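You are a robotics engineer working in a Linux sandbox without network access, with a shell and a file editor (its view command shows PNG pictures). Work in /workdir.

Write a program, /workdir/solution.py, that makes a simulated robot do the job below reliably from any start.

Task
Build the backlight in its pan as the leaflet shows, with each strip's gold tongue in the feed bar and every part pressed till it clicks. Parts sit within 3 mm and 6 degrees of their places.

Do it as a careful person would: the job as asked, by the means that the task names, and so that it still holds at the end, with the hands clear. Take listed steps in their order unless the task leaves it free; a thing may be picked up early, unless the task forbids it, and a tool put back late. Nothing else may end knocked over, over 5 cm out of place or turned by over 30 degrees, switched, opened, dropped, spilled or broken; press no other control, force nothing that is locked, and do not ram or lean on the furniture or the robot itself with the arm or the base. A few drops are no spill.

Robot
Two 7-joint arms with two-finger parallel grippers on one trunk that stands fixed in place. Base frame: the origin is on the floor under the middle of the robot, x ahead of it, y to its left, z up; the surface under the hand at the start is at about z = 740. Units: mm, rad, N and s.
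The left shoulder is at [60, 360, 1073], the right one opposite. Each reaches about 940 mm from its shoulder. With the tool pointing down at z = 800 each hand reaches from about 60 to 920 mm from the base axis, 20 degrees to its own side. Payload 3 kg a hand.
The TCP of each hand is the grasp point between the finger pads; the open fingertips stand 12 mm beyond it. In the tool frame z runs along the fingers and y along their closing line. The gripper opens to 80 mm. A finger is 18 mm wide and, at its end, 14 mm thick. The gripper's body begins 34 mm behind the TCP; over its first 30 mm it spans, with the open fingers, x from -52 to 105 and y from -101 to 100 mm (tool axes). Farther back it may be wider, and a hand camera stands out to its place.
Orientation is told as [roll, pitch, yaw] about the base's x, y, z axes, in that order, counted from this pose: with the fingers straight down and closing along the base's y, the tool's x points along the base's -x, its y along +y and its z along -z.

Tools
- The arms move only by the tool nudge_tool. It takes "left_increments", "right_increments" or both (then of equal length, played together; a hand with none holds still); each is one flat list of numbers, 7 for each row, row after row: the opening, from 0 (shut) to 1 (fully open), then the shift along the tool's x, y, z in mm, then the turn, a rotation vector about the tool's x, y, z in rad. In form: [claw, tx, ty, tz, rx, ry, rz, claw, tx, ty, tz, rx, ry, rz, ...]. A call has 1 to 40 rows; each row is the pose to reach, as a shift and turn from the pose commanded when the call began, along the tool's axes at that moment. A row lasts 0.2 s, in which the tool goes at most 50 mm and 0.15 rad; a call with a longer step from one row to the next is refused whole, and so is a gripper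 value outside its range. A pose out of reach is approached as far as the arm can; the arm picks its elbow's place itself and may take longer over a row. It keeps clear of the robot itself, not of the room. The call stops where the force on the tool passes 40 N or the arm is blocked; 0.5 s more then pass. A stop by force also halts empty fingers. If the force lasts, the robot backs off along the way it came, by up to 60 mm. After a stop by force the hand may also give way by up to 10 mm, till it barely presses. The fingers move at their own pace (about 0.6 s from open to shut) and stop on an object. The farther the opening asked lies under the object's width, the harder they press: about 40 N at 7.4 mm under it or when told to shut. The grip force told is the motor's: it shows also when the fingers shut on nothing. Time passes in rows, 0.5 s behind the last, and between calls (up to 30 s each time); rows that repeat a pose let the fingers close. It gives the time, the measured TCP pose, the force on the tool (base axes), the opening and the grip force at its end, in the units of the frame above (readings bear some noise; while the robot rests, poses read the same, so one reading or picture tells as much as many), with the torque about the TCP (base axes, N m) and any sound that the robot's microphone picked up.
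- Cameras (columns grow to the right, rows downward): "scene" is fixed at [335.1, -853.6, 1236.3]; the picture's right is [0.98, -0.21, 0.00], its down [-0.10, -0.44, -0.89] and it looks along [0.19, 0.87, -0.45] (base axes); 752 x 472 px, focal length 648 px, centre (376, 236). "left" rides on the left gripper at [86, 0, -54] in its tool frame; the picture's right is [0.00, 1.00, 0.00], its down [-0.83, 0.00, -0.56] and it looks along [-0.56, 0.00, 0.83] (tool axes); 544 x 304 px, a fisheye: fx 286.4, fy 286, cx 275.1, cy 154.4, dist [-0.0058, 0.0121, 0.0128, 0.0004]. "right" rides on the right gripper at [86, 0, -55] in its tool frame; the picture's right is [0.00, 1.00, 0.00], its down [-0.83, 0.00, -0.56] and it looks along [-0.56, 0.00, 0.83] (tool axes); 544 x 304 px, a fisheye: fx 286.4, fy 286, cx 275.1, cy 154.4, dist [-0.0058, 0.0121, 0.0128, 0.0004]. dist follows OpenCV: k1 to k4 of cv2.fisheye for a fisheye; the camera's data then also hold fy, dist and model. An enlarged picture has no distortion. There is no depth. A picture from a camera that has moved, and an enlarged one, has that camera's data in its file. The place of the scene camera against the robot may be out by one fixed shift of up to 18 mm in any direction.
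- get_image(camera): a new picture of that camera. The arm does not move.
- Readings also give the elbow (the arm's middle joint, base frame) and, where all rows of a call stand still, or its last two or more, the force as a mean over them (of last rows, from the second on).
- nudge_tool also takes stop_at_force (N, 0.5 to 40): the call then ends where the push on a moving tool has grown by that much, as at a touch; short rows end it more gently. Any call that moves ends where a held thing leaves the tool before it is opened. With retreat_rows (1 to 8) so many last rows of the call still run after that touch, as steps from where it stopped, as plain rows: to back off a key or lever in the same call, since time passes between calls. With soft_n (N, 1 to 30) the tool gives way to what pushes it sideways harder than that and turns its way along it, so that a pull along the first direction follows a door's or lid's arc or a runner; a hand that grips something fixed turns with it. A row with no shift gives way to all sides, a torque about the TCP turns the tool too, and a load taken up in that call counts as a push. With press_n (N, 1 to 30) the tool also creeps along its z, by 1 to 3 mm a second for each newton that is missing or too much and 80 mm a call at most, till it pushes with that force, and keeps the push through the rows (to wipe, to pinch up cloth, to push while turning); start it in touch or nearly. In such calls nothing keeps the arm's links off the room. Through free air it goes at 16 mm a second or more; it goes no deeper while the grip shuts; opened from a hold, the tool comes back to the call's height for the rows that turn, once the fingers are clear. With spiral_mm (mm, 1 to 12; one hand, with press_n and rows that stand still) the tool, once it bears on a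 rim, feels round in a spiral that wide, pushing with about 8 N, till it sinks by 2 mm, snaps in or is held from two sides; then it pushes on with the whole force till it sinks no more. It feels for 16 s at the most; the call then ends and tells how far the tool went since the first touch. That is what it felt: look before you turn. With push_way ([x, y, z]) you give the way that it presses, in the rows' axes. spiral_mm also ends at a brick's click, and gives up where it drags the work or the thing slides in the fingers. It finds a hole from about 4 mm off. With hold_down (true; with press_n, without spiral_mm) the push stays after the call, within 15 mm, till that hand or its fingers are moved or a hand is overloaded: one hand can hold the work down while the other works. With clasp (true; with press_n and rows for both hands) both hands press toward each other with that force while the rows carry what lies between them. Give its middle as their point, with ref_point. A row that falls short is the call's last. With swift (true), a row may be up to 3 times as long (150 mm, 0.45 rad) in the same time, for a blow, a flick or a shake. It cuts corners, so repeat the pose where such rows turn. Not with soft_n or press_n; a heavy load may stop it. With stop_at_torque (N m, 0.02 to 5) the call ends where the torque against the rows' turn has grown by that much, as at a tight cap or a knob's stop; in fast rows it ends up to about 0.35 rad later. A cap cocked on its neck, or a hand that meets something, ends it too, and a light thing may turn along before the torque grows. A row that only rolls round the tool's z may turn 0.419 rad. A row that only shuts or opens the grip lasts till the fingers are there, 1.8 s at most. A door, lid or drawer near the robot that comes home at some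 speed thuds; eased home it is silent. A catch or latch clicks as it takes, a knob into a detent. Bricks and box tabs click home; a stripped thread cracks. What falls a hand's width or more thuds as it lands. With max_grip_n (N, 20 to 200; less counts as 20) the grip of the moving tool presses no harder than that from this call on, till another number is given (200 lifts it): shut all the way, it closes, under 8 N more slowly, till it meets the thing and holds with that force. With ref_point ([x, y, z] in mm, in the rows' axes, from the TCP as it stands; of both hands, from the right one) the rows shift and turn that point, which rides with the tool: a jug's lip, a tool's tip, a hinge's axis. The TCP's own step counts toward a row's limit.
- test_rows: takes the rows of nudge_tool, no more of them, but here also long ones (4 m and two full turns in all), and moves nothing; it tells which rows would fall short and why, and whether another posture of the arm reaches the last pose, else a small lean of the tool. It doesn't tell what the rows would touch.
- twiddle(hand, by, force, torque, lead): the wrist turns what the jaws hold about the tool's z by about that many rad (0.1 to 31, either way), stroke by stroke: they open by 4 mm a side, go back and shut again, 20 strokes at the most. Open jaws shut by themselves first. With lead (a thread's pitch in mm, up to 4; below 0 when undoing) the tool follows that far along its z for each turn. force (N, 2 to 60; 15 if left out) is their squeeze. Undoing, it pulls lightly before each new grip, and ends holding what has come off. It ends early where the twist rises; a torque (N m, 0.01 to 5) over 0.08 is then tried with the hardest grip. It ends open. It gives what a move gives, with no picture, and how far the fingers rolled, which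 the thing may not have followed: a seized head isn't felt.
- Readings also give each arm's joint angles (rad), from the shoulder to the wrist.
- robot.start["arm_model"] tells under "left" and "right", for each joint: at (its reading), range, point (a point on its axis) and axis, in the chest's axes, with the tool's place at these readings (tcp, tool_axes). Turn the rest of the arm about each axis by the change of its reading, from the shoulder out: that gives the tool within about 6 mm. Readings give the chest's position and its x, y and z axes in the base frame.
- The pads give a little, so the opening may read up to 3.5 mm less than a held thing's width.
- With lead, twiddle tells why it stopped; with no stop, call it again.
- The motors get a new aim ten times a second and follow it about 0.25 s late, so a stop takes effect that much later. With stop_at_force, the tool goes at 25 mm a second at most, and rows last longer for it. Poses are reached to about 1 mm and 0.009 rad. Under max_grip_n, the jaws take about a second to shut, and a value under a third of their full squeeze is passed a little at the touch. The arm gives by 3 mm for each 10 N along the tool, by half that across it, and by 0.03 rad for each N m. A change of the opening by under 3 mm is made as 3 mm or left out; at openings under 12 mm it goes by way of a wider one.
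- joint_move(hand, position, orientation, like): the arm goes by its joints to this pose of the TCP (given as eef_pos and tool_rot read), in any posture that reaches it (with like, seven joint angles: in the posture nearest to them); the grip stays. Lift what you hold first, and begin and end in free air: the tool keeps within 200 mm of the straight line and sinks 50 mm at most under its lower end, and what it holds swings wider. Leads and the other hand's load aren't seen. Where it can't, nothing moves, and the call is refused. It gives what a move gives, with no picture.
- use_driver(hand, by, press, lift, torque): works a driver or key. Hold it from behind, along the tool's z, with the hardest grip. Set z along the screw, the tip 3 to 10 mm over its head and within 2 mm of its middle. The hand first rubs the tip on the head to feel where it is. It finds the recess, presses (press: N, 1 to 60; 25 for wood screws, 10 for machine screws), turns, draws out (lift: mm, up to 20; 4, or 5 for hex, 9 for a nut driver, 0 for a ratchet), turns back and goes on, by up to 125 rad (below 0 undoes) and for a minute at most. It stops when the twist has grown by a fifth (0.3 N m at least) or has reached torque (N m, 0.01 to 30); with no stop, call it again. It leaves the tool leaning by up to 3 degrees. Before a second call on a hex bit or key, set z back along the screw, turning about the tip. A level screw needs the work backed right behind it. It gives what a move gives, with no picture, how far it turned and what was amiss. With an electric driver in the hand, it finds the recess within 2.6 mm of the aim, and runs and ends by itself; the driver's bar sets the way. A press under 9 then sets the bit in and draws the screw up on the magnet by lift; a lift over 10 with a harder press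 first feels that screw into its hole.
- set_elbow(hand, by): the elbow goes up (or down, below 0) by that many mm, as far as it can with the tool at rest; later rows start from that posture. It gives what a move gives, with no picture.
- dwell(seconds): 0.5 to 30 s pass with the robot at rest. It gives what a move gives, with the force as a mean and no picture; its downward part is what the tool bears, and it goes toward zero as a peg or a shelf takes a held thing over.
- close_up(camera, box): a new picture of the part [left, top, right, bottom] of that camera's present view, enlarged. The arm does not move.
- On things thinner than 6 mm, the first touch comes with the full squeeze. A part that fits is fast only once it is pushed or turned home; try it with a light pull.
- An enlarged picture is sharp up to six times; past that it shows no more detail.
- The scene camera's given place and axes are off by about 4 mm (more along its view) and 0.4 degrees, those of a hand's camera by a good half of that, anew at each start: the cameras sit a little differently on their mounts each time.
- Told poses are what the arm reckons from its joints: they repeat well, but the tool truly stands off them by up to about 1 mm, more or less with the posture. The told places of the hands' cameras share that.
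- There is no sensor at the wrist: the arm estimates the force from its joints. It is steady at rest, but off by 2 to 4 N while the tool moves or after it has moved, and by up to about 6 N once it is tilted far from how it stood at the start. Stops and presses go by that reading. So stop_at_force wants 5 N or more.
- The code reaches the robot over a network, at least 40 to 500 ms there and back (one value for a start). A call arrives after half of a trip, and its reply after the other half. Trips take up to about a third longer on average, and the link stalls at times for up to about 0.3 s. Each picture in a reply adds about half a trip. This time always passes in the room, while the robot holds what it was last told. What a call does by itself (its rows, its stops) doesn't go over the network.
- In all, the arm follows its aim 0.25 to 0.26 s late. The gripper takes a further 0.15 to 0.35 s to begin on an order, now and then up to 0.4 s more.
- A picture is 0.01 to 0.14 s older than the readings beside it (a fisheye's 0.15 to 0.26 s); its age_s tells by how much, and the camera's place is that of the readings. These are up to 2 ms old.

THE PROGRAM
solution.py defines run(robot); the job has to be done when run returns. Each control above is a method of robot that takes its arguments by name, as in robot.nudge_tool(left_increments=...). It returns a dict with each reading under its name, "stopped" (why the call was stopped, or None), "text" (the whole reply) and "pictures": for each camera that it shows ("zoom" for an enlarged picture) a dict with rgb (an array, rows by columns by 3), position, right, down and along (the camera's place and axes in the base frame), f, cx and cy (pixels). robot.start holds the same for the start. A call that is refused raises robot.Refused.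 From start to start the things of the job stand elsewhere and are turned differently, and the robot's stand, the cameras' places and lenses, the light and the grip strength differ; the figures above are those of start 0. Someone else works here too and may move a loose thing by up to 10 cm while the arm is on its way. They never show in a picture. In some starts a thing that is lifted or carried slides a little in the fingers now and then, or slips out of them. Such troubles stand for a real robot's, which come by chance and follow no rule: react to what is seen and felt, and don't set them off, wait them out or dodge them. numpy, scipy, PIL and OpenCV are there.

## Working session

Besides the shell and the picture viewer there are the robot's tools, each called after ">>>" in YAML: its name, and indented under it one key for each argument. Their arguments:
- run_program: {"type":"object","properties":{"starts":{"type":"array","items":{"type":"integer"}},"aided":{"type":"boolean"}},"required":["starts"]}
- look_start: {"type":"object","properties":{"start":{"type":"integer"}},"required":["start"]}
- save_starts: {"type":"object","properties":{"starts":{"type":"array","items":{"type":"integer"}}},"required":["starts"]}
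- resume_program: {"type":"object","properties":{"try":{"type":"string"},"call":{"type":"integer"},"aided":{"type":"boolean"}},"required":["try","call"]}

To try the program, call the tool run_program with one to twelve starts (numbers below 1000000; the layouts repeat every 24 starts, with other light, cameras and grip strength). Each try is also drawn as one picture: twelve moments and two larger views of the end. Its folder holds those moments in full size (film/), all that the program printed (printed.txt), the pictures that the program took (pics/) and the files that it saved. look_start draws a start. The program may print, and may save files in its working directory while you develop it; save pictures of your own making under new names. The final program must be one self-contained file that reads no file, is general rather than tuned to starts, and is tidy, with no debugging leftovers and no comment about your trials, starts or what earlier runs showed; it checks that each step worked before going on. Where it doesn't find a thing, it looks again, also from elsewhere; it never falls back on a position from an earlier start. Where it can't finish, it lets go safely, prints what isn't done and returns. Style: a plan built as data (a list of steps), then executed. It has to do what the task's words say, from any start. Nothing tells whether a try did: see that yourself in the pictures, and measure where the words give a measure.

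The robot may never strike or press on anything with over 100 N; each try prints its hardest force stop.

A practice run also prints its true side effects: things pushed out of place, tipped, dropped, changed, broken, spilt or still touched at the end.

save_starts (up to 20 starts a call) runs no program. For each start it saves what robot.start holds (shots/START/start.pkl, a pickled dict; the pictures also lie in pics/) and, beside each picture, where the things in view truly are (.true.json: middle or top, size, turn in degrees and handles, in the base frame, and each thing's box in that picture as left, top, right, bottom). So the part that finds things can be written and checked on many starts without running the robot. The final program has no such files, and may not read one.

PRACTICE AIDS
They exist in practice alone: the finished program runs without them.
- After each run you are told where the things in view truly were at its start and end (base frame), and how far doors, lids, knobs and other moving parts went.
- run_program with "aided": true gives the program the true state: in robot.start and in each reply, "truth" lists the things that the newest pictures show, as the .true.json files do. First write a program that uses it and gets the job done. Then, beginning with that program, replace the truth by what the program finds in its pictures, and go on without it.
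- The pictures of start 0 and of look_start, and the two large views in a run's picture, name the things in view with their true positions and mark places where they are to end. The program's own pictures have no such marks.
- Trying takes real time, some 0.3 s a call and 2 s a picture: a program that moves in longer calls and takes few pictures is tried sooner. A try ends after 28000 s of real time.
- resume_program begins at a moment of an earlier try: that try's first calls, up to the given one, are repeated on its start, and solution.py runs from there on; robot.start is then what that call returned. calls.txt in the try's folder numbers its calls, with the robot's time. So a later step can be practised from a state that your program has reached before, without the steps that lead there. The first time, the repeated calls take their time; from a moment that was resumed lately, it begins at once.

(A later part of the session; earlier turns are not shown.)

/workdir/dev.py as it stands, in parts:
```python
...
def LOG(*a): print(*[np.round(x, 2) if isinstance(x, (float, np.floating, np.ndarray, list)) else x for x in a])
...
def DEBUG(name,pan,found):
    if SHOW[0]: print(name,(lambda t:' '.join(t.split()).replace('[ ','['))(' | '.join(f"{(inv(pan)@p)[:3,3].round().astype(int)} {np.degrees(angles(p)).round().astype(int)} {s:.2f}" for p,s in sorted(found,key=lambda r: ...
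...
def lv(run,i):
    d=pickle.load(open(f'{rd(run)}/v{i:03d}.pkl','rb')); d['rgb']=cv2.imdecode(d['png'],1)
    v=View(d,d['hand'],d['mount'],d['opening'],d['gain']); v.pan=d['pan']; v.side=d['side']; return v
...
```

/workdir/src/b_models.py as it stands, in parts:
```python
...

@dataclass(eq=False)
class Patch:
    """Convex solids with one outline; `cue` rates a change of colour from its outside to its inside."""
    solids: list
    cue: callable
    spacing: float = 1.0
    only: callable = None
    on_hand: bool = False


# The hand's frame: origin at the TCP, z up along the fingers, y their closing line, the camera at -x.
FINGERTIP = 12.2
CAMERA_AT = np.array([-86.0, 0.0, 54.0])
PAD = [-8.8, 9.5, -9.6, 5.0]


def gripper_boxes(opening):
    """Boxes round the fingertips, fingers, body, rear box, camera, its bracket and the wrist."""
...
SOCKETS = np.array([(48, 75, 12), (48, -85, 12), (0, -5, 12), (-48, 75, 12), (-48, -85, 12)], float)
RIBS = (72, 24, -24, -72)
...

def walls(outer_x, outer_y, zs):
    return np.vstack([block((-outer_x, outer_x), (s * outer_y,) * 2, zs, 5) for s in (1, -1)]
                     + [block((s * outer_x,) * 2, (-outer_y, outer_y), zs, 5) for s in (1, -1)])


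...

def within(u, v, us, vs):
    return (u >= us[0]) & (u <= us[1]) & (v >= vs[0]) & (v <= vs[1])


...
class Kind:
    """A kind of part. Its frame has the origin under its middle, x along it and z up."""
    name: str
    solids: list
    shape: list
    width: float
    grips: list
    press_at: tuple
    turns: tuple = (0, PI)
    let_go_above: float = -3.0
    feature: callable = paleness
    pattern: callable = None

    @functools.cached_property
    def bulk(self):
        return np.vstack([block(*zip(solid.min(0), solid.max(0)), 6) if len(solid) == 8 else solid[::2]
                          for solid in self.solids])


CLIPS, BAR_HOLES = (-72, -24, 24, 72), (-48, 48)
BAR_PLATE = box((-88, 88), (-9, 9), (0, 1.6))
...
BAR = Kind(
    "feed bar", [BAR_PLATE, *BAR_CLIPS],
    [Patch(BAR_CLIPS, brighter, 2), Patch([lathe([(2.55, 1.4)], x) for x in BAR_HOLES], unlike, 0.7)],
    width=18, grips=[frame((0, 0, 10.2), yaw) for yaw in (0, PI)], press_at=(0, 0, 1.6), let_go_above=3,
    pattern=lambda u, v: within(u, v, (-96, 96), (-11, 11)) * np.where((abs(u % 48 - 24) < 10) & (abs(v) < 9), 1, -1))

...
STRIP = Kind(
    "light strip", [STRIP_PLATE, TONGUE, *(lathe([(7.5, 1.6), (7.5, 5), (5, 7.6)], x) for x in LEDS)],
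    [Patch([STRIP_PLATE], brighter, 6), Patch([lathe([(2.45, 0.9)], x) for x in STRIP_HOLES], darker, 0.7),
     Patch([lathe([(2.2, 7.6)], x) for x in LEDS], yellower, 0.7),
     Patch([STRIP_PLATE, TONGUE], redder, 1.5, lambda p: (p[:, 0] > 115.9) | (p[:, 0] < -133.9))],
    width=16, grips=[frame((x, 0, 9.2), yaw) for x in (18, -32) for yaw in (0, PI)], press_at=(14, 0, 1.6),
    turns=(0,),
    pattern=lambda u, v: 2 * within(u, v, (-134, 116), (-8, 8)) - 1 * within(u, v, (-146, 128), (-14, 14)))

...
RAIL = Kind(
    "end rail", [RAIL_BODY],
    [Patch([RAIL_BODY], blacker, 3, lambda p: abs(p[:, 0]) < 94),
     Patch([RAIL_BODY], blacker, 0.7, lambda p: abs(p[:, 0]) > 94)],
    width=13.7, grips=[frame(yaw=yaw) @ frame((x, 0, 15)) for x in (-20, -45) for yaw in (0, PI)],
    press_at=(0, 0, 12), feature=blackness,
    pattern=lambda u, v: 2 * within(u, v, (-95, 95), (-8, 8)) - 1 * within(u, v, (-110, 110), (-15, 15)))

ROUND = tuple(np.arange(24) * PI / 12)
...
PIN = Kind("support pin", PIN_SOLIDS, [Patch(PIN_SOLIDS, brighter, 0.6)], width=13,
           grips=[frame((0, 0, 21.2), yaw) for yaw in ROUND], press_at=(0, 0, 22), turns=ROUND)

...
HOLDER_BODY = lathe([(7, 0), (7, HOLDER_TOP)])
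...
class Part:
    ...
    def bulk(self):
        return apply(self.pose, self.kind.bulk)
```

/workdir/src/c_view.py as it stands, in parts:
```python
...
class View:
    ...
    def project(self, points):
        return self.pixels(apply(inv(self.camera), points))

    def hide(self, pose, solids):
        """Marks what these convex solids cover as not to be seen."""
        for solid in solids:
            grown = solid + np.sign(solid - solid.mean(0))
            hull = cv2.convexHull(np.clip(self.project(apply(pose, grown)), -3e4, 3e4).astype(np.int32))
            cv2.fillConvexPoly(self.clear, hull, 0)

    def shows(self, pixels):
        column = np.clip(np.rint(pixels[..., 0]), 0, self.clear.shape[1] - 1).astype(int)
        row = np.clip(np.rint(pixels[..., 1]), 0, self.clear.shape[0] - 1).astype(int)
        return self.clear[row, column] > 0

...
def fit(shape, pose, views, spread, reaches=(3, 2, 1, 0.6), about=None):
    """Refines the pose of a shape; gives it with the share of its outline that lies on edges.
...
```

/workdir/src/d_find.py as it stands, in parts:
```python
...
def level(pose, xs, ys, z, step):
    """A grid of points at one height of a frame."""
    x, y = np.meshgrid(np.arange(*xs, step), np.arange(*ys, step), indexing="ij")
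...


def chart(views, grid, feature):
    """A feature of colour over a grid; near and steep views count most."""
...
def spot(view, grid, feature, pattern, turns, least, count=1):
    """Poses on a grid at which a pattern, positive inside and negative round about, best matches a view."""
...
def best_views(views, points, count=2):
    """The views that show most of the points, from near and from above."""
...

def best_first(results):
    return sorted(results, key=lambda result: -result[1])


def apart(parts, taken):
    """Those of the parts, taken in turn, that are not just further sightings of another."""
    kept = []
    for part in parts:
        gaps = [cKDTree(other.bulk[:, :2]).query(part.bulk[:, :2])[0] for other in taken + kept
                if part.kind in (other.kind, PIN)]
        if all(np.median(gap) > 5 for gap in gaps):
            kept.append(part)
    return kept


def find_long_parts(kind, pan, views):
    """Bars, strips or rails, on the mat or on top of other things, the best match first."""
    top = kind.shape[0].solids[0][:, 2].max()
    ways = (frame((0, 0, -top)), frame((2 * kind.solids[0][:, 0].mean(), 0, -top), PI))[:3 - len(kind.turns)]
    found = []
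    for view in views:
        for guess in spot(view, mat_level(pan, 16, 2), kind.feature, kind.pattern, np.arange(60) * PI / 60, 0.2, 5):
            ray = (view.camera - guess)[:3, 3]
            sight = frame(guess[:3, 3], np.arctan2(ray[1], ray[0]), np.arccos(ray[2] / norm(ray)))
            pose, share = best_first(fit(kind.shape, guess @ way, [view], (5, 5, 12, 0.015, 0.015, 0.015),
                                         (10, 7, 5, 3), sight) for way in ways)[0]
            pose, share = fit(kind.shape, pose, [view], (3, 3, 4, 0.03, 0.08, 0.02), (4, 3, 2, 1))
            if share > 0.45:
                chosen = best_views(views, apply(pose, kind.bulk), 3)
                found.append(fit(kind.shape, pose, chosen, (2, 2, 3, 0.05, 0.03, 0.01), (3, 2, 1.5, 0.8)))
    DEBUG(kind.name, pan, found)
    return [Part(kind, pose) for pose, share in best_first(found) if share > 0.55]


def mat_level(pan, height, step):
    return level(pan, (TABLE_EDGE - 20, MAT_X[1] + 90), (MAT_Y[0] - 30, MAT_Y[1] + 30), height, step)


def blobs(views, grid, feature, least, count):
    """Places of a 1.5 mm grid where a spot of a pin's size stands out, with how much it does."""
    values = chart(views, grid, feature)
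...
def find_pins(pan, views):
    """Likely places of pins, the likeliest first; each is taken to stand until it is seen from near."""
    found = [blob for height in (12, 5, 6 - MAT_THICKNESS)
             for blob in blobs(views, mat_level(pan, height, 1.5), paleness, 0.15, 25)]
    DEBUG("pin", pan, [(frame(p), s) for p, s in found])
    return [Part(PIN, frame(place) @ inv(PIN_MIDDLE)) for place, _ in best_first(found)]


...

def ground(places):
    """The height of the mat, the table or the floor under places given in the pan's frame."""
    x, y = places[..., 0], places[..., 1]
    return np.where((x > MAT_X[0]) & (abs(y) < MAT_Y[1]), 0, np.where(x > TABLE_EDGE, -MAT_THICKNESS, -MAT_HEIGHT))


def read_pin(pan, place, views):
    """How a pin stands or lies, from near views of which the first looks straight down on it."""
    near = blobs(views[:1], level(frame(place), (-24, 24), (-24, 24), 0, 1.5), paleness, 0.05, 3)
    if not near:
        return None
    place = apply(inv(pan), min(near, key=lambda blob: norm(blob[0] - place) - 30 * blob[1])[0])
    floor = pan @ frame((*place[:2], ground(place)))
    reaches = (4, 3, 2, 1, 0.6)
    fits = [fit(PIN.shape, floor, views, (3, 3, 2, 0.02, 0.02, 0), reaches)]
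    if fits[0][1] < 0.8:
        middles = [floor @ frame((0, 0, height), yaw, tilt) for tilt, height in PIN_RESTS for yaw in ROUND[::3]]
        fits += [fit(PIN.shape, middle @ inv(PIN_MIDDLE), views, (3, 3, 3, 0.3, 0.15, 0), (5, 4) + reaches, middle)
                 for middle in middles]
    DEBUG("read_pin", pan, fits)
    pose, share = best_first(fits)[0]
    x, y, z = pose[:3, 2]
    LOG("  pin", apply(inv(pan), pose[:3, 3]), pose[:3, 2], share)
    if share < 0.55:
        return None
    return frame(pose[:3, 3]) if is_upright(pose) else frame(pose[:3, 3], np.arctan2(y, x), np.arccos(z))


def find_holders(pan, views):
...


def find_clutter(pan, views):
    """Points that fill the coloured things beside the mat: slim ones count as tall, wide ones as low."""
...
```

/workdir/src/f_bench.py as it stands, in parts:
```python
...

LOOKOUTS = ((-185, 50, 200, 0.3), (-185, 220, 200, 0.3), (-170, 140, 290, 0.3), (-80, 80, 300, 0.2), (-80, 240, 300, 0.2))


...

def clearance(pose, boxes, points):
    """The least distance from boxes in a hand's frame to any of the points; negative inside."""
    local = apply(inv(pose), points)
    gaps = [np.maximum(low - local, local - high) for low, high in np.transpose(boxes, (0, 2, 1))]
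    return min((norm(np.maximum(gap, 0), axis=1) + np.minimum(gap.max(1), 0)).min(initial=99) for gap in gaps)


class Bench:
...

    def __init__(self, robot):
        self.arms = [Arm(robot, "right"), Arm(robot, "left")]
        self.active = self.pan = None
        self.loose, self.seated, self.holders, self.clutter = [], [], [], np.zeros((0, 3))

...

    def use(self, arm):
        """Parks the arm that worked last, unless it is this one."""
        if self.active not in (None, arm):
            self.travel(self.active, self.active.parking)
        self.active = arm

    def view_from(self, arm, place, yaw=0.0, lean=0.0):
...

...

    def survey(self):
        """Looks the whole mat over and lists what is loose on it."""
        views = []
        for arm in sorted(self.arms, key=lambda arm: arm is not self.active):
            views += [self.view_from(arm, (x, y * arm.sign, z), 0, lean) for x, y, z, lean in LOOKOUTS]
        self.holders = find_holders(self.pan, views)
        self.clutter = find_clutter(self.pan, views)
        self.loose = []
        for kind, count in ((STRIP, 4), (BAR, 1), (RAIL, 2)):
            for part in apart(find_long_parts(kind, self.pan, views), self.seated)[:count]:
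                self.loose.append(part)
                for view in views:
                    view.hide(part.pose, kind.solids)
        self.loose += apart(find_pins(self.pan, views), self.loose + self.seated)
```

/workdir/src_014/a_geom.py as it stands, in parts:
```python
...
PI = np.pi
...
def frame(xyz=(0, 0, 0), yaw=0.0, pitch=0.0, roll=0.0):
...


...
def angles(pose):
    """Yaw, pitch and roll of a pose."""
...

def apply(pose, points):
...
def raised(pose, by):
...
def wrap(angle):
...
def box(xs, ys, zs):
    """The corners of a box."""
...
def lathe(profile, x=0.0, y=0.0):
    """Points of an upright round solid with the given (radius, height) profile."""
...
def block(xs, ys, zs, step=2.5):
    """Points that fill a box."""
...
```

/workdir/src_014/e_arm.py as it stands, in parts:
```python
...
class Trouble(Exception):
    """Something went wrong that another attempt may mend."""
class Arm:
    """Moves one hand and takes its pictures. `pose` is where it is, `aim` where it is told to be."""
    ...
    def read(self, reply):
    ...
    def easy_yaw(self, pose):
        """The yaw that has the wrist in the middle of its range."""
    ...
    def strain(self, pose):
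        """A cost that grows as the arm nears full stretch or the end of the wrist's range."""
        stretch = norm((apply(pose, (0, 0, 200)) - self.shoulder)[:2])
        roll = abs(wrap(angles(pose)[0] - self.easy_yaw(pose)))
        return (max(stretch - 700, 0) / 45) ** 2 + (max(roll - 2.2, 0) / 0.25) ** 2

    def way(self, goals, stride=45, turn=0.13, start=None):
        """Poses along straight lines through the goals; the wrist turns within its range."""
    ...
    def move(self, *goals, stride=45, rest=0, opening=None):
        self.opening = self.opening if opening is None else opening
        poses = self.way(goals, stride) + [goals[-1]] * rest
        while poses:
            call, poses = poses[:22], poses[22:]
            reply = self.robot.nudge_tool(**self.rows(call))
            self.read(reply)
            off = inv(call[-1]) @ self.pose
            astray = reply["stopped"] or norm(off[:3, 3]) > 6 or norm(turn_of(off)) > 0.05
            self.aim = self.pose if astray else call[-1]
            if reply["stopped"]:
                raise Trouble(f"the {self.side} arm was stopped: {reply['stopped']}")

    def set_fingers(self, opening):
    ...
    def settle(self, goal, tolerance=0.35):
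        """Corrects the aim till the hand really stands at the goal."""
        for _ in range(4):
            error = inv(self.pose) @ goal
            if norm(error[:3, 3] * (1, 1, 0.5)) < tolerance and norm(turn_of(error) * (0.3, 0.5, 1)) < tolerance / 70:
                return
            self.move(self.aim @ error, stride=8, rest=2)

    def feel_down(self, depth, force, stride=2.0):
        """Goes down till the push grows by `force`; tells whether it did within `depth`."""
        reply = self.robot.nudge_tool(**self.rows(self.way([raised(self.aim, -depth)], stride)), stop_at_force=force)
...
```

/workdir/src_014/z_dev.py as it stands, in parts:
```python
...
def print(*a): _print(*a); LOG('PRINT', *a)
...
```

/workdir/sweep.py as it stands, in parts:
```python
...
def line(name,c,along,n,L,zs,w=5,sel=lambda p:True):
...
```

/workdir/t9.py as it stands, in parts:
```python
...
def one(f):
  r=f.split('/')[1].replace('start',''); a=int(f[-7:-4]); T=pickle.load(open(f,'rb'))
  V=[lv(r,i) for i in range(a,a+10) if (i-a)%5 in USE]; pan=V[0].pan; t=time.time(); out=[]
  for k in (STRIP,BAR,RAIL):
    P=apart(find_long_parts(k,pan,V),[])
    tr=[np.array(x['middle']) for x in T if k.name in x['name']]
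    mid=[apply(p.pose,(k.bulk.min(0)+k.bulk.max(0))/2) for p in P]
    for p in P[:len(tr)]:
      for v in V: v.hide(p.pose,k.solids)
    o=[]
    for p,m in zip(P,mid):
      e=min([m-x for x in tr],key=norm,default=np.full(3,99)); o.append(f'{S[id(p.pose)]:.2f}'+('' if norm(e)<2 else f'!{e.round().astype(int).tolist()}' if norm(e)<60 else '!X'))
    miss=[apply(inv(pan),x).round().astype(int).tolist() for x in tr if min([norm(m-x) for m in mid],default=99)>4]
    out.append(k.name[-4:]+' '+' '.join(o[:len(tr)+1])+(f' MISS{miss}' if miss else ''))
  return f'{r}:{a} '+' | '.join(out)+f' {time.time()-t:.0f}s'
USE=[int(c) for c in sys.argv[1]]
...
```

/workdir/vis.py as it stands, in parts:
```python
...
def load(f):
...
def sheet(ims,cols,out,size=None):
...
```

View /workdir/pics/a.png

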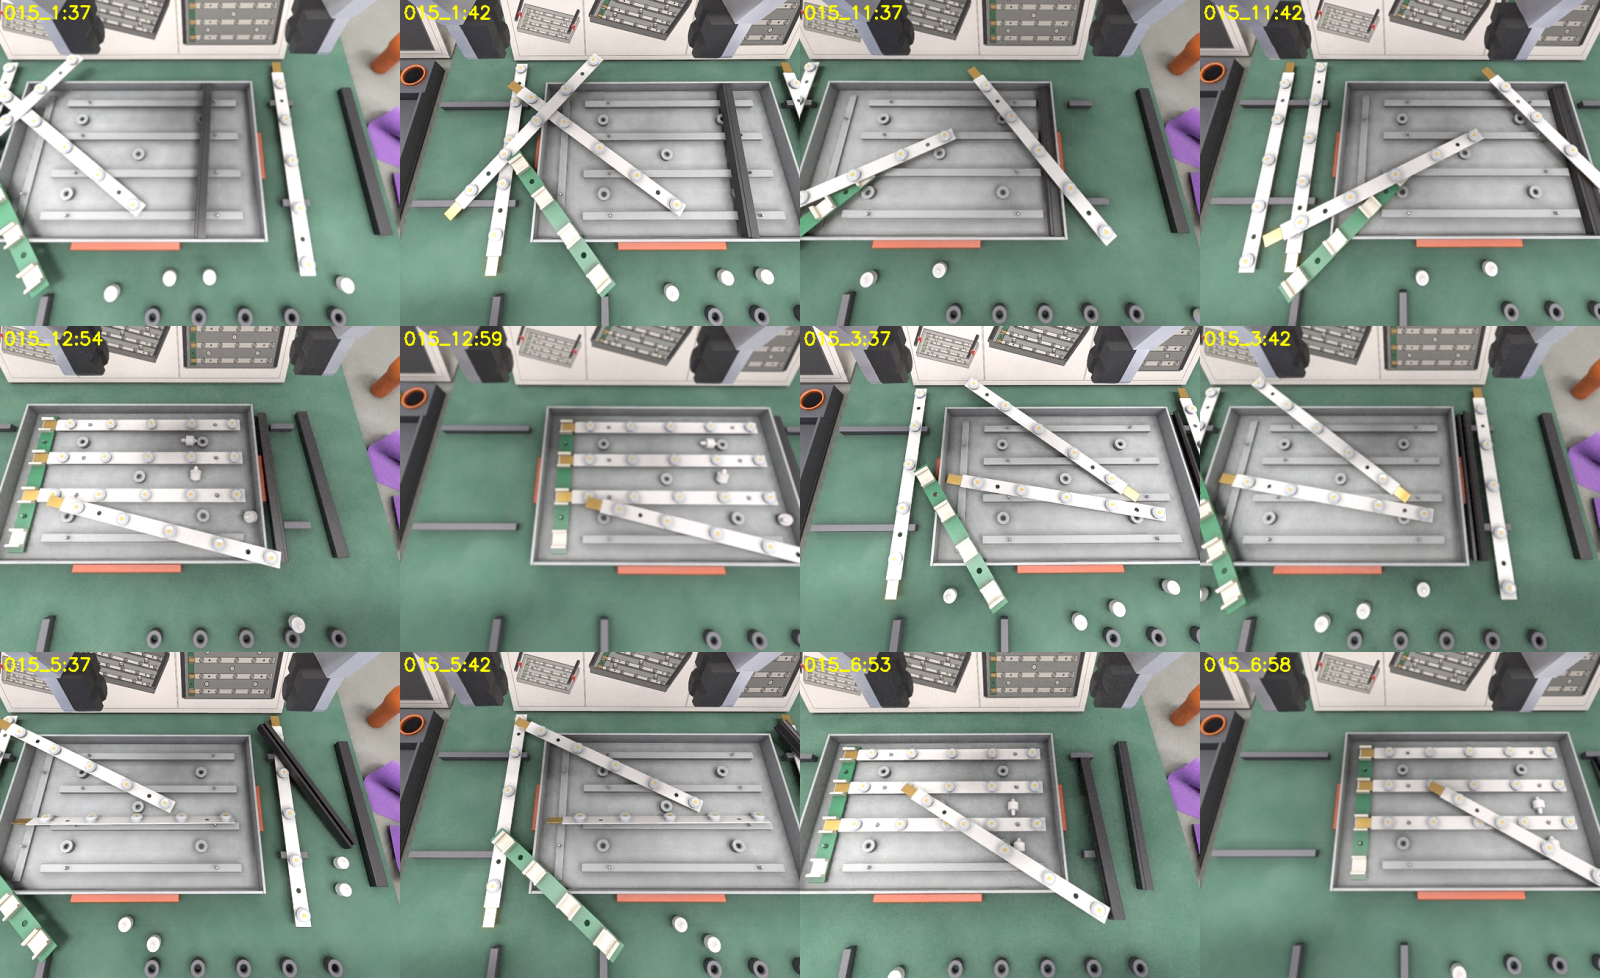

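```bash
cd /workdir && sed -i "s/x\['middle'\]/x['centre']/" t9.py && export OMP_NUM_THREADS=1 OPENBLAS_NUM_THREADS=1; python3 t9.py 01234; python3 -c "
import pickle,glob
for f in sorted(glob.glob('runs/015_*/truth*'))[1::2]: print(f[5:17],[(x['name'][-4:],x['tilt']) for x in pickle.load(open(f,'rb')) if x.get('tilt',0)>1 and x['name'][-3:] in 'rip bar ail pin'])"; grep -h "hold\|EVENT" runs/015_start8/log.txt runs/013_start9/log.txt runs/014_start9/log.txt | cut -c1-150
```

```text
015_1:22 trip 1.00 0.99 0.99 0.98 |  bar 0.93 | rail 0.87 0.62![4, 0, -1] 0.60!X 18s
015_1:34 trip 0.99 0.99 0.88 0.73 |  bar 0.92 | rail 0.85 0.69![4, 0, -1] 0.64!X MISS[[0, -87, 19]] 19s
015_11:22 trip 1.00 0.99 0.99 0.97 |  bar 0.92 | rail 0.95 0.60!X 0.56!X MISS[[0, -142, 12]] 19s
015_11:34 trip 1.00 0.99 0.92 MISS[[-38, 96, 34]] |  bar 0.80 | rail 0.93 0.58!X MISS[[0, -142, 12]] 18s
015_12:39 trip 0.91 0.91 0.89 0.87 |  bar 0.84 | rail 0.98 0.93 0.69!X 19s
015_12:51 trip 0.93 0.90 0.90 0.86 |  bar 0.85 | rail 0.97 0.82!X 0.70 20s
015_3:22 trip 0.99 0.99 0.99 0.96 |  bar 0.91 | rail 0.91 0.65 0.63!X 21s
015_3:34 trip 1.00 0.99 0.97 0.95 |  bar 0.92 | rail 0.93 0.63 0.59!X 20s
015_5:22 trip 0.99 0.98 0.94 0.89 |  bar 0.90 | rail 0.99 0.67!X 0.56!X MISS[[33, -219, 17]] 20s
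015_5:34 trip 0.93 0.89 0.87 MISS[[-15, 7, 15]] |  bar 0.91 | rail 0.98 0.63!X 0.57!X MISS[[33, -219, 17]] 18s
015_6:38 trip 0.89 0.84 0.83 0.79 |  bar 0.89 | rail 0.95 0.94 0.69!X 20s
015_6:50 trip 0.89 0.87 0.84 0.83 |  bar 0.86 | rail 0.74 0.67!X 0.62!X MISS[[-28, -197, 17]] 20s
015_7:22 trip 0.99 0.98 0.98 0.95![-1, 2, 1] |  bar 0.91 0.56!X | rail 0.89 0.84 18s
015_7:34 trip 0.99 0.85 0.82 MISS[[40, 126, 29]] |  bar 0.61![1, -1, 4] MISS[[-57, 127, 27]] | rail 0.93 0.85 0.55!X 19s
015_start1/t [('trip', 5), ('trip', 7), ('rail', 90)]
015_start11/ [(' bar', 6), ('trip', 6), ('rail', 90)]
015_start12/ [('trip', 2), (' pin', 135), (' pin', 90), (' pin', 135), ('rail', 90)]
015_start3/t [('trip', 6), ('rail', 127)]
015_start5/t [('trip', 5), ('trip', 49), ('rail', 169)]
015_start6/t [('trip', 2), (' pin', 90), (' pin', 90), ('rail', 90), ('rail', 92)]
015_start7/t [(' bar', 7), ('trip', 3), ('trip', 3)]
[v21 c51]   hold [-0.12 -0.13 -0.1   0.3  -1.74 -1.21] 0.83
[v22 c70] EVENT nudge_tool None stopped in row 7 (right hand): the held thing left the tool; the commanded pose is now the measured one
[v17 c45]   hold [ 0.39  0.04 -0.15 -0.09 -6.19  1.11] 0.7
[v19 c63]   hold [-0.17 -0.06 -0.18  0.51  2.09  2.15] 0.98
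[v21 c84]   hold [ 0.13  0.01  0.22  0.3  -0.02  3.12] 0.94
[v23 c105]   hold [-0.08  0.06  0.1  -0.36  2.46  1.77] 0.96
[v31 c140]   hold [-0.1   0.02  0.21 -0.24 -1.48 -1.48] 0.96
[v32 c147]   hold [-0.01  0.01  0.   -0.32 -0.72  0.1 ] 0.94
[v33 c154]   hold [-0.   -0.    0.03 -0.4  -0.8  -0.16] 0.93
[v34 c159]   hold [-0.02 -0.    0.   -0.19 -2.28  0.19] 0.93
[v17 c44]   hold [ 0.39  0.05 -0.3  -0.55 -6.06  0.55] 0.74
[v18 c60] EVENT nudge_tool None stopped in row 7 (left hand): the held thing left the tool; the commanded pose is now the measured one
[v26 c84]   hold [ 0.35 -0.04 -1.5   0.46 24.5   2.41] 0.98
[v34 c120] EVENT nudge_tool None stopped in row 8 (left hand): the held thing left the tool; the commanded pose is now the measured one
```

```bash
cd /workdir && python3 stats.py 013 014 015 | grep -v "^01" | grep "pan\|press\|down"; cat > t8.py <<'E'
from dev import *
V=[lv('015_12',i) for i in range(39,49)]; pan=V[0].pan
g=level(pan,(-240,170),(-330,330),12,.5)
im=np.dstack([chart(V,g,lambda c:c[...,k]) for k in range(3)]); im=np.clip(im,0,255).astype(np.uint8)[::-1,::-1].copy()
for x in range(-200,170,50): r=int((170-x)*2)-1; cv2.line(im,(0,r),(1320,r),(255,255,0),1); cv2.putText(im,str(x),(2,r-2),0,.4,(255,255,0))
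for y in range(-300,330,50): c=int((330-y)*2)-1; cv2.line(im,(c,0),(c,820),(255,255,0),1); cv2.putText(im,str(y),(c+2,12),0,.4,(255,0,0))
sheet([im],1,'pics/a.png')
for r,a in (('015_11',34),('015_7',34)):
  V=[lv(r,i) for i in range(a,a+10)]; pan=V[0].pan
  for v in V:
    G=spot(v,mat_level(pan,16,2),paleness,STRIP.pattern,np.arange(60)*PI/60,.2,5)
    if v.side=='left': print(' | '.join('%d %d %d'%(*(inv(pan)@g)[:2,3],np.degrees(angles(g)[0])) for g in G))
E
python3 t8.py
```

```text
-211 38 89 | -33 114 113 | -93 53 89 | -209 188 89 | -85 192 2
3 240 0 | 21 194 0 | -211 208 89 | -147 240 0 | 34 124 161
3 240 0 | 19 194 0 | -209 59 89 | -211 210 89 | -39 109 116
1 238 0 | 19 194 0 | 21 -122 35 | -45 114 116 | 237 104 0
3 240 0 | 12 194 0 | -47 108 116 | 163 194 0 | 153 240 0
-210 36 90 | 27 28 96 | -9 60 48 | -209 185 90 | -85 191 3
21 193 0 | -211 205 90 | -129 193 0 | -209 153 3 | -210 55 90
11 193 0 | -211 58 90 | 57 135 48 | -211 207 90 | 147 106 90
13 193 0 | 237 104 0 | 49 133 51 | 151 92 90 | 3 -192 0
13 193 0 | 55 133 48 | 162 199 3 | -137 193 0 | 23 40 99Traceback (most recent call last):
  File "/workdir/stats.py", line 13, in <module>
    for key,v in sorted(D.items(),key=lambda r:r[0][::-1]):
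                 ~~~~~~^^^^^^^^^^^^^^^^^^^^^^^^^^^^^^^^^^^
TypeError: '<' not supported between instances of 'NoneType' and 'str'
```

View /workdir/pics/a.png

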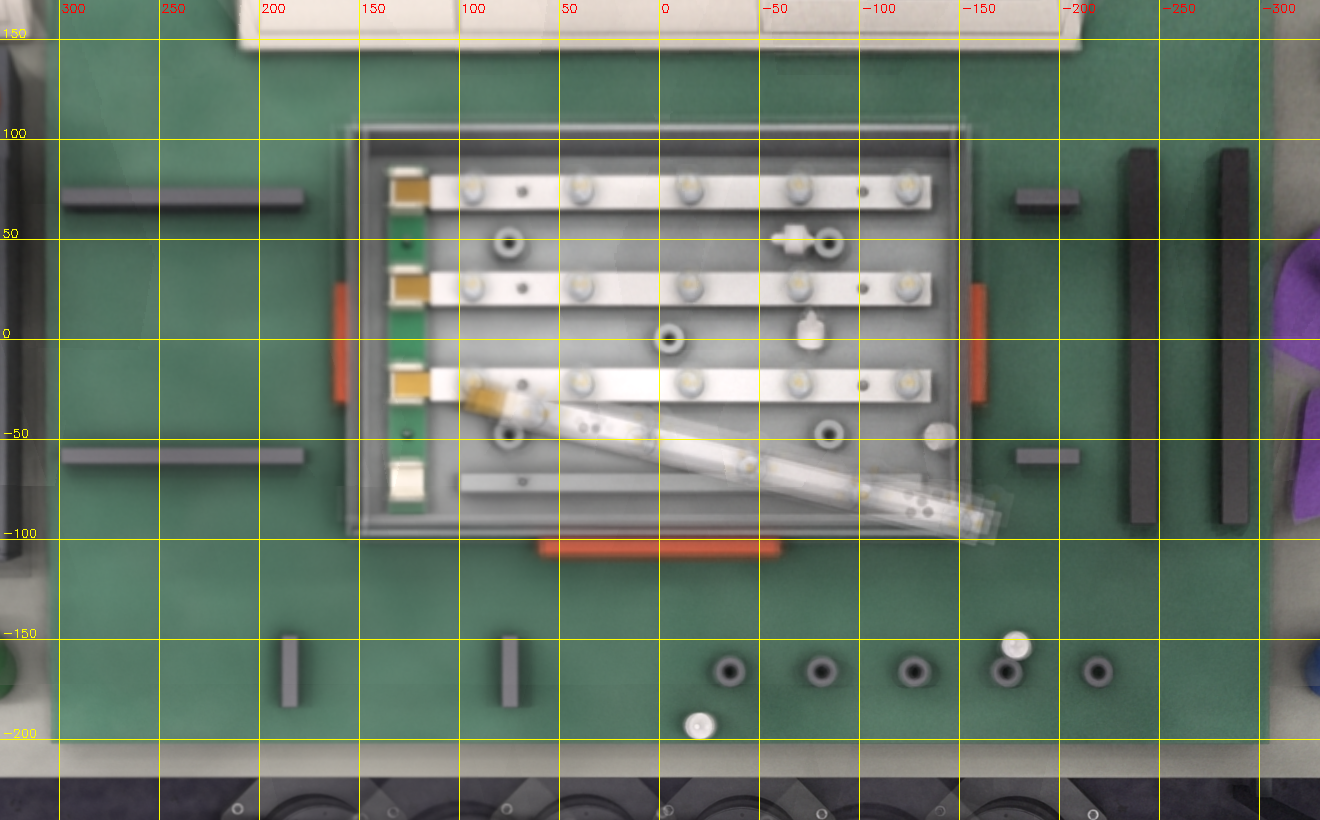

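```bash
cd /workdir && python3 - <<'E'
p='src/b_models.py'; s=open(p).read()
a=s.index('def walls('); b=s.index('def within(')
s=s[:a]+'''# The fixture in the pan's frame: a green mat with guides for the pan, rests for the parts, and the leaflet.
MAT_X, MAT_Y, MAT_THICKNESS = (-203, 151), (-310, 310), 12
TABLE_EDGE = -223
MAT_HEIGHT = 740 + MAT_THICKNESS
FIXTURE_TOPS = np.vstack(
    [block((-98, 98), (y, y + 2.5), (26, 26), 4) for y in (-152.8, 150.3)]
    + [block((x, x + 2.5), (-153, 153), (26, 26), 4) for x in (-97.8, 95.3)]
    + [block((x - 4.7, x + 4.7), (-131, 100), (11.3, 11.3), 10) for x in RIBS]
    + [[(x, 68, 18.5), (x, -102, 18.5)] for x in RIBS]
    + [lathe([(7.2, z)], x, y)[::2] for x, y, z in SOCKETS]
    + [block((x - 4, x + 4), ys, (12, 12), 8) for x in (72, -58) for ys in ((178, 300), (-210, -178))]
    + [block((-184, -148), (y - 4, y + 4), (12, 12), 8) for y in (75, 185)]
    + [block((-30, 30), (y, y), (8, 8), 8) for y in (163, -163)] + [block((-108, -108), (-60, 60), (8, 8), 8)]
    + [block((x, x), (-450, 450), (z, z), 6) for x, z in ((MAT_X[0], 0), (TABLE_EDGE, -MAT_THICKNESS))]
    + [apply(frame((MAT_X[1], 0, 0), pitch=-0.944), block((0, 330), (-210, 210), (0, 0), 15))])


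def in_pan(places):
    return (abs(places[..., :2]) < (98, 153)).all(-1)


def ground(places):
    """The height of the pan's floor, the mat, the table or the room's floor under places."""
    x, y = places[..., 0], places[..., 1]
    return np.select([in_pan(places), (x > MAT_X[0]) & (abs(y) < MAT_Y[1]), x > TABLE_EDGE],
                     [3, 0, -MAT_THICKNESS], -MAT_HEIGHT)


'''+s[b:]
a=s.index('@dataclass(eq=False)\nclass Kind'); b=s.index('    @functools.cached_property')
s=s[:a]+'''@dataclass(eq=False)
class Kind:
    """A kind of part. Its frame has the origin under its middle, x along it and z up."""
    name: str
    solids: list
    shape: list
    width: float
    grips: list
    press_at: tuple
    let_go_between: tuple  # heights above the seat between which its pegs, socket or wall guide it
    turns: tuple = (0, PI)
    feature: callable = paleness
    pattern: callable = None

'''+s[b:]
s=s.replace('''    width=18, grips=[frame((0, 0, 10.2), yaw) for yaw in (0, PI)], press_at=(0, 0, 1.6), let_go_above=3,
''','''    width=18, grips=grips((0, 24, -24, 48, -48), (7.2, 10.2, 12.5)), press_at=(0, 0, 1.6), let_go_between=(4.2, 5.9),
''')
s=s.replace('''    width=16, grips=[frame((x, 0, 9.2), yaw) for x in (18, -32) for yaw in (0, PI)], press_at=(14, 0, 1.6),
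    turns=(0,),
''','''    width=16, grips=grips(np.arange(-81, 82, 13.5), (5.2, 9.2, 12.5)), press_at=(14, 0, 1.6),
    let_go_between=(2.8, 5.2), turns=(0,),
''')
s=s.replace('''    width=13.7, grips=[frame(yaw=yaw) @ frame((x, 0, 15)) for x in (-20, -45) for yaw in (0, PI)],
    press_at=(0, 0, 12), feature=blackness,
''','''    width=13.7, grips=grips((-20, -45, -70), (14, 19)), press_at=(0, 0, 12), let_go_between=(-3, 4.5),
    feature=blackness,
''')
s=s.replace('''           grips=[frame((0, 0, 21.2), yaw) for yaw in ROUND], press_at=(0, 0, 22), turns=ROUND)''',
'''           grips=grips([0], (19, 21.2), ROUND), press_at=(0, 0, 22), let_go_between=(0, 5.3), turns=ROUND)''')
s=s.replace('''CLIPS, BAR_HOLES =''','''def grips(offsets, heights, yaws=(0, PI)):
    return [frame(yaw=yaw) @ frame((x, 0, z)) for x, z, yaw in itertools.product(offsets, heights, yaws)]


CLIPS, BAR_HOLES =''')
open(p,'w').write(s)

p='src/d_find.py'; s=open(p).read()
a=s.index('def ground('); b=s.index('def read_pin'); s=s[:a]+s[b:]
a=s.index('def best_first('); b=s.index('def mat_level')
s=s[:a]+'''def best_first(results):
    return sorted(results, key=lambda result: -result[1])


def best_fit(fits, enough=0.8):
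    """The first of the fits that is good enough, or else the best."""
    tried = []
    for pose, share in fits:
        if share > enough:
            return pose, share
        tried.append((pose, share))
    return best_first(tried)[0]


def apart(parts, taken):
    """Those of the parts, taken in turn, that are not just further sightings of another."""
    kept = []
    for part in parts:
        gaps = [cKDTree(other.bulk[:, :2]).query(part.bulk[:, :2])[0] for other in taken + kept
                if part.kind in (other.kind, PIN)]
        if all(np.median(gap) > 5 for gap in gaps):
            kept.append(part)
    return kept


def sight_long_parts(kind, pan, views):
    """Yields poses of bars, strips or rails, on the mat or on top of other things, with their shares."""
    def seen_from(view, guess):
        ray = (view.camera - guess)[:3, 3]
        sight = frame(guess[:3, 3], np.arctan2(ray[1], ray[0]), np.arccos(ray[2] / norm(ray)))
        pose, _ = fit(kind.shape, guess, [view], (5, 5, 12, 0.015, 0.015, 0.015), (10, 7, 5, 3), sight)
        return fit(kind.shape, pose, [view], (3, 3, 4, 0.03, 0.08, 0.02), (4, 2.5, 1))

    top, middle = kind.shape[0].solids[0][:, 2].max(), kind.solids[0][:, 0].mean()
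    starts = [frame((middle + x, 0, -top), yaw) @ frame((-middle, 0, 0))
              for x in (0, 15, -15) for yaw in ((0,) if PI in kind.turns else (0, PI))]
    guesses = [(rank, view, guess) for view in views for rank, guess in enumerate(
        spot(view, mat_level(pan, 16, 2), kind.feature, kind.pattern, np.arange(60) * PI / 60, 0.2, 5))]
    for _, view, guess in sorted(guesses, key=lambda entry: entry[0]):
        if view.shows(view.project(apply(guess, kind.bulk))).mean() > 0.5:
            pose, share = best_fit(seen_from(view, guess @ start) for start in starts)
            if share > 0.45:
                chosen = best_views(views, apply(pose, kind.bulk), 3)
                pose, share = fit(kind.shape, pose, chosen, (2, 2, 3, 0.05, 0.03, 0.01), (3, 2, 1.5, 0.8))
                x, y, z = apply(inv(pan), pose[:3, 3])
                if share > 0.55 and x > MAT_X[0] and z > -4:
                    yield pose, share


def find_long_parts(kind, count, pan, views, taken):
    """Up to `count` parts of a kind, the best match first; clear ones are masked out of the views."""
    found = []
    for pose, share in sight_long_parts(kind, pan, views) if count else ():
        found.append((pose, share))
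        if share > 0.82:
            for view in views:
                view.hide(pose, kind.solids)
            if sum(share > 0.82 for _, share in found) == count:
                break
    DEBUG(kind.name, pan, found)
    return apart([Part(kind, pose) for pose, _ in best_first(found)], taken)[:count]


'''+s[b:]
s=s.replace('''    found = [blob for height in (12, 5, 6 - MAT_THICKNESS)
             for blob in blobs(views, mat_level(pan, height, 1.5), paleness, 0.15, 25)]
''','''    found = [blob for height in (12, 5, 6 - MAT_THICKNESS)
             for blob in blobs(views, mat_level(pan, height, 1.5)[:-60], paleness, 0.1, 25)]
''')
open(p,'w').write(s)

p='src/e_arm.py'; s=open(p).read()
s=s.replace('''        """A cost that grows as the arm nears full stretch or the end of the wrist's range."""
        stretch = norm((apply(pose, (0, 0, 200)) - self.shoulder)[:2])
        roll = abs(wrap(angles(pose)[0] - self.easy_yaw(pose)))
        return (max(stretch - 700, 0) / 45) ** 2 + (max(roll - 2.2, 0) / 0.25) ** 2
''','''        """A cost that grows as the arm nears full stretch, full fold, the other arm or the end of its wrist's range."""
        wrist = apply(pose, (0, 0, 200))
        stretch, across = (norm((wrist - self.shoulder * (1, side, 1))[:2]) for side in (1, -1))
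        roll = abs(wrap(angles(pose)[0] - self.easy_yaw(pose)))
        return (max(stretch - 700, 330 - min(stretch, across), 0) / 45) ** 2 + (max(roll - 2.2, 0) / 0.25) ** 2
''')
s=s.replace('''                raise Trouble(f"the {self.side} arm was stopped: {reply['stopped']}")
''','''                raise Trouble(f"the {self.side} arm was {reply['stopped']}")
            if astray and poses:
                detours += 1
                if detours > 2:
                    raise Trouble(f"the {self.side} arm does not get to its goal")
                poses = self.way(poses, stride)
''').replace('''        poses = self.way(goals, stride) + [goals[-1]] * rest
''','''        poses, detours = self.way(goals, stride) + [goals[-1]] * rest, 0
''')
s=s.replace('''            self.move(self.aim @ error, stride=8, rest=2)
''','''            self.move(self.aim @ error, stride=8, rest=2)
        if norm((self.pose - goal)[:3, 3]) > 2.5:
            raise Trouble(f"the {self.side} arm does not get to its goal")
''')
open(p,'w').write(s)

p='src/f_bench.py'; s=open(p).read()
s=s.replace('''def clearance(pose, boxes, points):
    """The least distance from boxes in a hand's frame to any of the points; negative inside."""
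    local = apply(inv(pose), points)
    gaps = [np.maximum(low - local, local - high) for low, high in np.transpose(boxes, (0, 2, 1))]
    return min((norm(np.maximum(gap, 0), axis=1) + np.minimum(gap.max(1), 0)).min(initial=99) for gap in gaps)
''','''def clearance(pose, boxes, points, scale=1):
    """By how much boxes in a hand's frame could grow before they hold one of the points; negative if they do."""
    local = apply(inv(pose), points).T.copy()
    return min((np.maximum(sides[:, :1] - local, local - sides[:, 1:]) * scale).max(0).min(initial=99)
               for sides in np.array(boxes))
''')
a=s.index('    def __init__(self, robot):'); b=s.index('    def use(self')
s=s[:a]+'''    def __init__(self, robot, kinds):
        self.arms = [Arm(robot, "right"), Arm(robot, "left")]
        self.missing = list(kinds)
        self.active = self.pan = None
        self.loose, self.seated, self.holders, self.maybe_pins, self.clutter = [], [], [], [], np.zeros((0, 3))

    def parts(self, kind):
        return [part for part in self.loose if part.kind is kind]

    def over_pan(self, part):
        return in_pan(apply(inv(self.pan), part.bulk)).any()

    def obstacles(self, but=None):
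        return np.vstack([apply(self.pan, FIXTURE_TOPS), self.clutter,
                          *(apply(pose, HOLDER_BODY[24::2]) for pose in self.holders),
                          *(part.bulk for part in self.loose + self.seated if part is not but)])

    def crowding(self, pose, opening, obstacles):
        """A cost that grows as the fingers or the body of a hand come near to anything, and leaps at a touch."""
        boxes = gripper_boxes(opening)
        distances = norm(obstacles - pose[:3, 3], axis=1)
        corners = apply(inv(self.pan) @ pose, np.vstack([box(*sides) for sides in boxes]))
        heights = corners[:, 2] - ground(corners)
        fingers = clearance(pose, boxes[:4], obstacles[distances < 70], np.array([[1], [1], [5]]))
        body = min(clearance(pose, boxes[4:], obstacles[distances < 220]), heights[32:].min())
        return ((max(5 - fingers, 0) / 3) ** 2 + (max(16 - body, 0) / 5) ** 2 + max(-heights[:32].min(), 0)
                + TOUCH * (fingers < 0 or body < 5))

    def travel(self, arm, goal, load=(), **how):
        """Goes up, across and down, as low as is safe for the hand and for the boxes of its load."""
        obstacles = self.obstacles()
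        obstacles = obstacles[obstacles[:, 2] > self.pan[2, 3] + 20]
        boxes = [*gripper_boxes(80), *load]
        for height in self.pan[2, 3] + np.arange(55, 220, 8):
            up, over = (raised(pose, max(height - pose[2, 3], 0)) for pose in (arm.aim, goal))
            if all(clearance(pose, boxes, obstacles) > 14 for pose in arm.way([over], 25, 0.15, up)):
                break
        arm.move(up, over, goal, **how)

    def handiest(self, pose):
        """Takes the arm for which a pose is easiest into use."""
        self.use(min(self.arms, key=lambda arm: arm.strain(pose) + 0.7 * (arm is not self.active)))
        return self.active

'''+s[b:]
a=s.index('    def survey(')
s=s[:a]+'''    def survey(self, offset=0):
        """Looks the whole mat over, from lookouts shifted by `offset`, and lists what is loose on it."""
        views = []
        for arm in sorted(self.arms, key=lambda arm: arm is not self.active):
            views += [self.view_from(arm, (x + offset, y * arm.sign + offset, z), 0, lean) for x, y, z, lean in LOOKOUTS]
        self.holders = find_holders(self.pan, views)
        self.clutter = find_clutter(self.pan, views)
        for view, part in itertools.product(views, self.seated):
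            view.hide(part.pose, part.kind.solids)
        self.loose = []
        for kind in (STRIP, BAR, RAIL):
            self.loose += find_long_parts(kind, self.missing.count(kind), self.pan, views, self.seated)
        pins, count = apart(find_pins(self.pan, views), self.loose + self.seated), self.missing.count(PIN)
        self.loose, self.maybe_pins = self.loose + pins[:count], pins[count:count + 8]
        LOG("survey", [(p.kind.name[-4:], *apply(inv(self.pan), p.pose[:3, 3]).round().astype(int).tolist()) for p in self.loose], len(self.holders))


'''
s=s.replace('''LOOKOUTS = ((-185, 50, 200, 0.3), (-185, 220, 200, 0.3), (-170, 140, 290, 0.3), (-80, 80, 300, 0.2), (-80, 240, 300, 0.2))
''','''# Places in the pan's frame and leans from which each camera looks its half of the mat over.
LOOKOUTS = ((-185, 220, 200, 0.3), (-185, 50, 200, 0.3), (-170, 140, 290, 0.3),
            (-80, 80, 300, 0.2), (-80, 240, 300, 0.2))
TOUCH = 30  # the cost of a pose in which the hand would touch something
''')
open(p,'w').write(s)
s=open('t9.py').read()
s=s.replace('''    P=apart(find_long_parts(k,pan,V),[])
    tr=[np.array(x['centre']) for x in T if k.name in x['name']]
''','''    tr=[np.array(x['centre']) for x in T if k.name in x['name']]
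    P=find_long_parts(k,len(tr),pan,V,[]); L+=P
''').replace("out=[]","out=[]; L=[]").replace('''    for p in P[:len(tr)]:
      for v in V: v.hide(p.pose,k.solids)
''','').replace('''  return f''','''  P=apart(find_pins(pan,V),L); tr=[np.array(x['centre']) for x in T if PIN.name in x['name']]
  out.append('pins '+str(sorted(next((i for i,p in enumerate(P) if norm((p.pose[:3,3]-x)[:2])<7),99) for x in tr)))
  return f''')
open('t9.py','w').write(s)
E
export OMP_NUM_THREADS=1 OPENBLAS_NUM_THREADS=1; python3 t9.py 01234; python3 stats.py 013 014 | grep -v "^01" | grep "pan\|press\|hold"
```

```text
015_1:22 trip 1.00 0.99 0.99 0.98 |  bar 0.93 | rail 0.88 0.62![4, 0, -1] | pins [0, 1, 2, 3, 4] 18s
015_1:34 trip 0.99 0.99 0.98 0.88 |  bar 0.92 | rail 0.85 0.69![4, 0, -1] MISS[[0, -87, 19]] | pins [0, 1, 2, 3, 4] 15s
015_11:22 trip 1.00 0.99 0.99 0.97 |  bar 0.92 | rail 0.97 0.60!X MISS[[0, -142, 12]] | pins [0, 1, 2, 3, 4] 17s
015_11:34 trip 1.00 0.99 0.99 0.92 |  bar 0.91 | rail 0.92 0.56!X MISS[[0, -142, 12]] | pins [0, 1, 2, 3, 4] 19s
015_12:39 trip 0.91 0.91 0.89 0.89 |  bar 0.84 | rail 0.98 0.92 | pins [0, 1, 2, 5, 6] 13s
015_12:51 trip 0.93 0.90 0.90 0.89 |  bar 0.85 | rail 0.96 0.70 | pins [0, 1, 2, 5, 6] 15s
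015_3:22 trip 0.99 0.99 0.99 0.96 |  bar 0.91 | rail 0.91 0.64 | pins [0, 1, 2, 3, 4] 13s
015_3:34 trip 1.00 0.99 0.97 0.96 |  bar 0.91 | rail 0.94 0.63 | pins [0, 1, 2, 3, 4] 16s
015_5:22 trip 0.99 0.98 0.94 0.89 |  bar 0.91 | rail 0.98 0.70![-37, -22, -4] MISS[[33, -219, 17]] | pins [0, 1, 2, 3, 4] 18s
015_5:34 trip 0.99 0.93 0.87 MISS[[-15, 7, 15]] |  bar 0.91 | rail 0.98 0.64!X MISS[[33, -219, 17]] | pins [0, 1, 2, 3, 4] 19s
015_6:38 trip 0.89 0.89 0.84 0.83 |  bar 0.89 | rail 0.94 0.94 | pins [0, 1, 2, 99, 99] 14s
015_6:50 trip 0.90 0.89 0.87 0.84 |  bar 0.86 | rail 0.74 0.66!X MISS[[-28, -197, 17]] | pins [0, 1, 2, 3, 4] 15s
015_7:22 trip 0.99 0.98 0.98 0.95![-1, 2, 1] |  bar 0.91 | rail 0.89 0.84 | pins [0, 1, 2, 3, 4] 12s
015_7:34 trip 0.99 0.98 0.85 0.82 |  bar 0.61![1, -1, 4] | rail 0.93 0.85 | pins [0, 1, 2, 3, 4] 21s
bar hold 9 [ 0.56 -0.6  -4.76  0.73] [0.27 0.82 1.88 0.04] 0.66 0.82
pin hold 17 [ 1.1  -0.08 -8.63  0.96] [0.32 0.31 3.92 0.05] 0.85 1.0
rail hold 3 [0.23 0.09 8.44 0.8 ] [0.12 0.14 0.57 0.07] 0.73 0.9
strip hold 45 [-0.06  0.01 -0.19  0.96] [0.15 0.31 5.21 0.08] 0.57 1.0
bar pan 9 [ 0.05 -0.1   0.17  0.82] [0.37 0.42 0.37 0.07] 0.71 0.9
pin pan 17 [-0.11  0.25  0.02  0.78] [0.66 0.32 0.08 0.09] 0.64 0.96
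rail pan 3 [ 0.11  0.62 -0.14  0.9 ] [0.07 0.44 0.12 0.14] 0.71 1.0
strip pan 45 [0.5  0.48 0.19 0.81] [0.4  0.31 0.42 0.06] 0.64 0.93
bar press 9 [22.22 -0.01] [1.99 0.64] -1.14 1.06
pin press 18 [24.33  0.01] [1.37 0.43] -0.71 1.23
rail press 2 [24.    0.63] [0. 0.] 0.63 0.63
strip press 36 [19.    0.97] [6.66 0.81] -0.39 2.65
```

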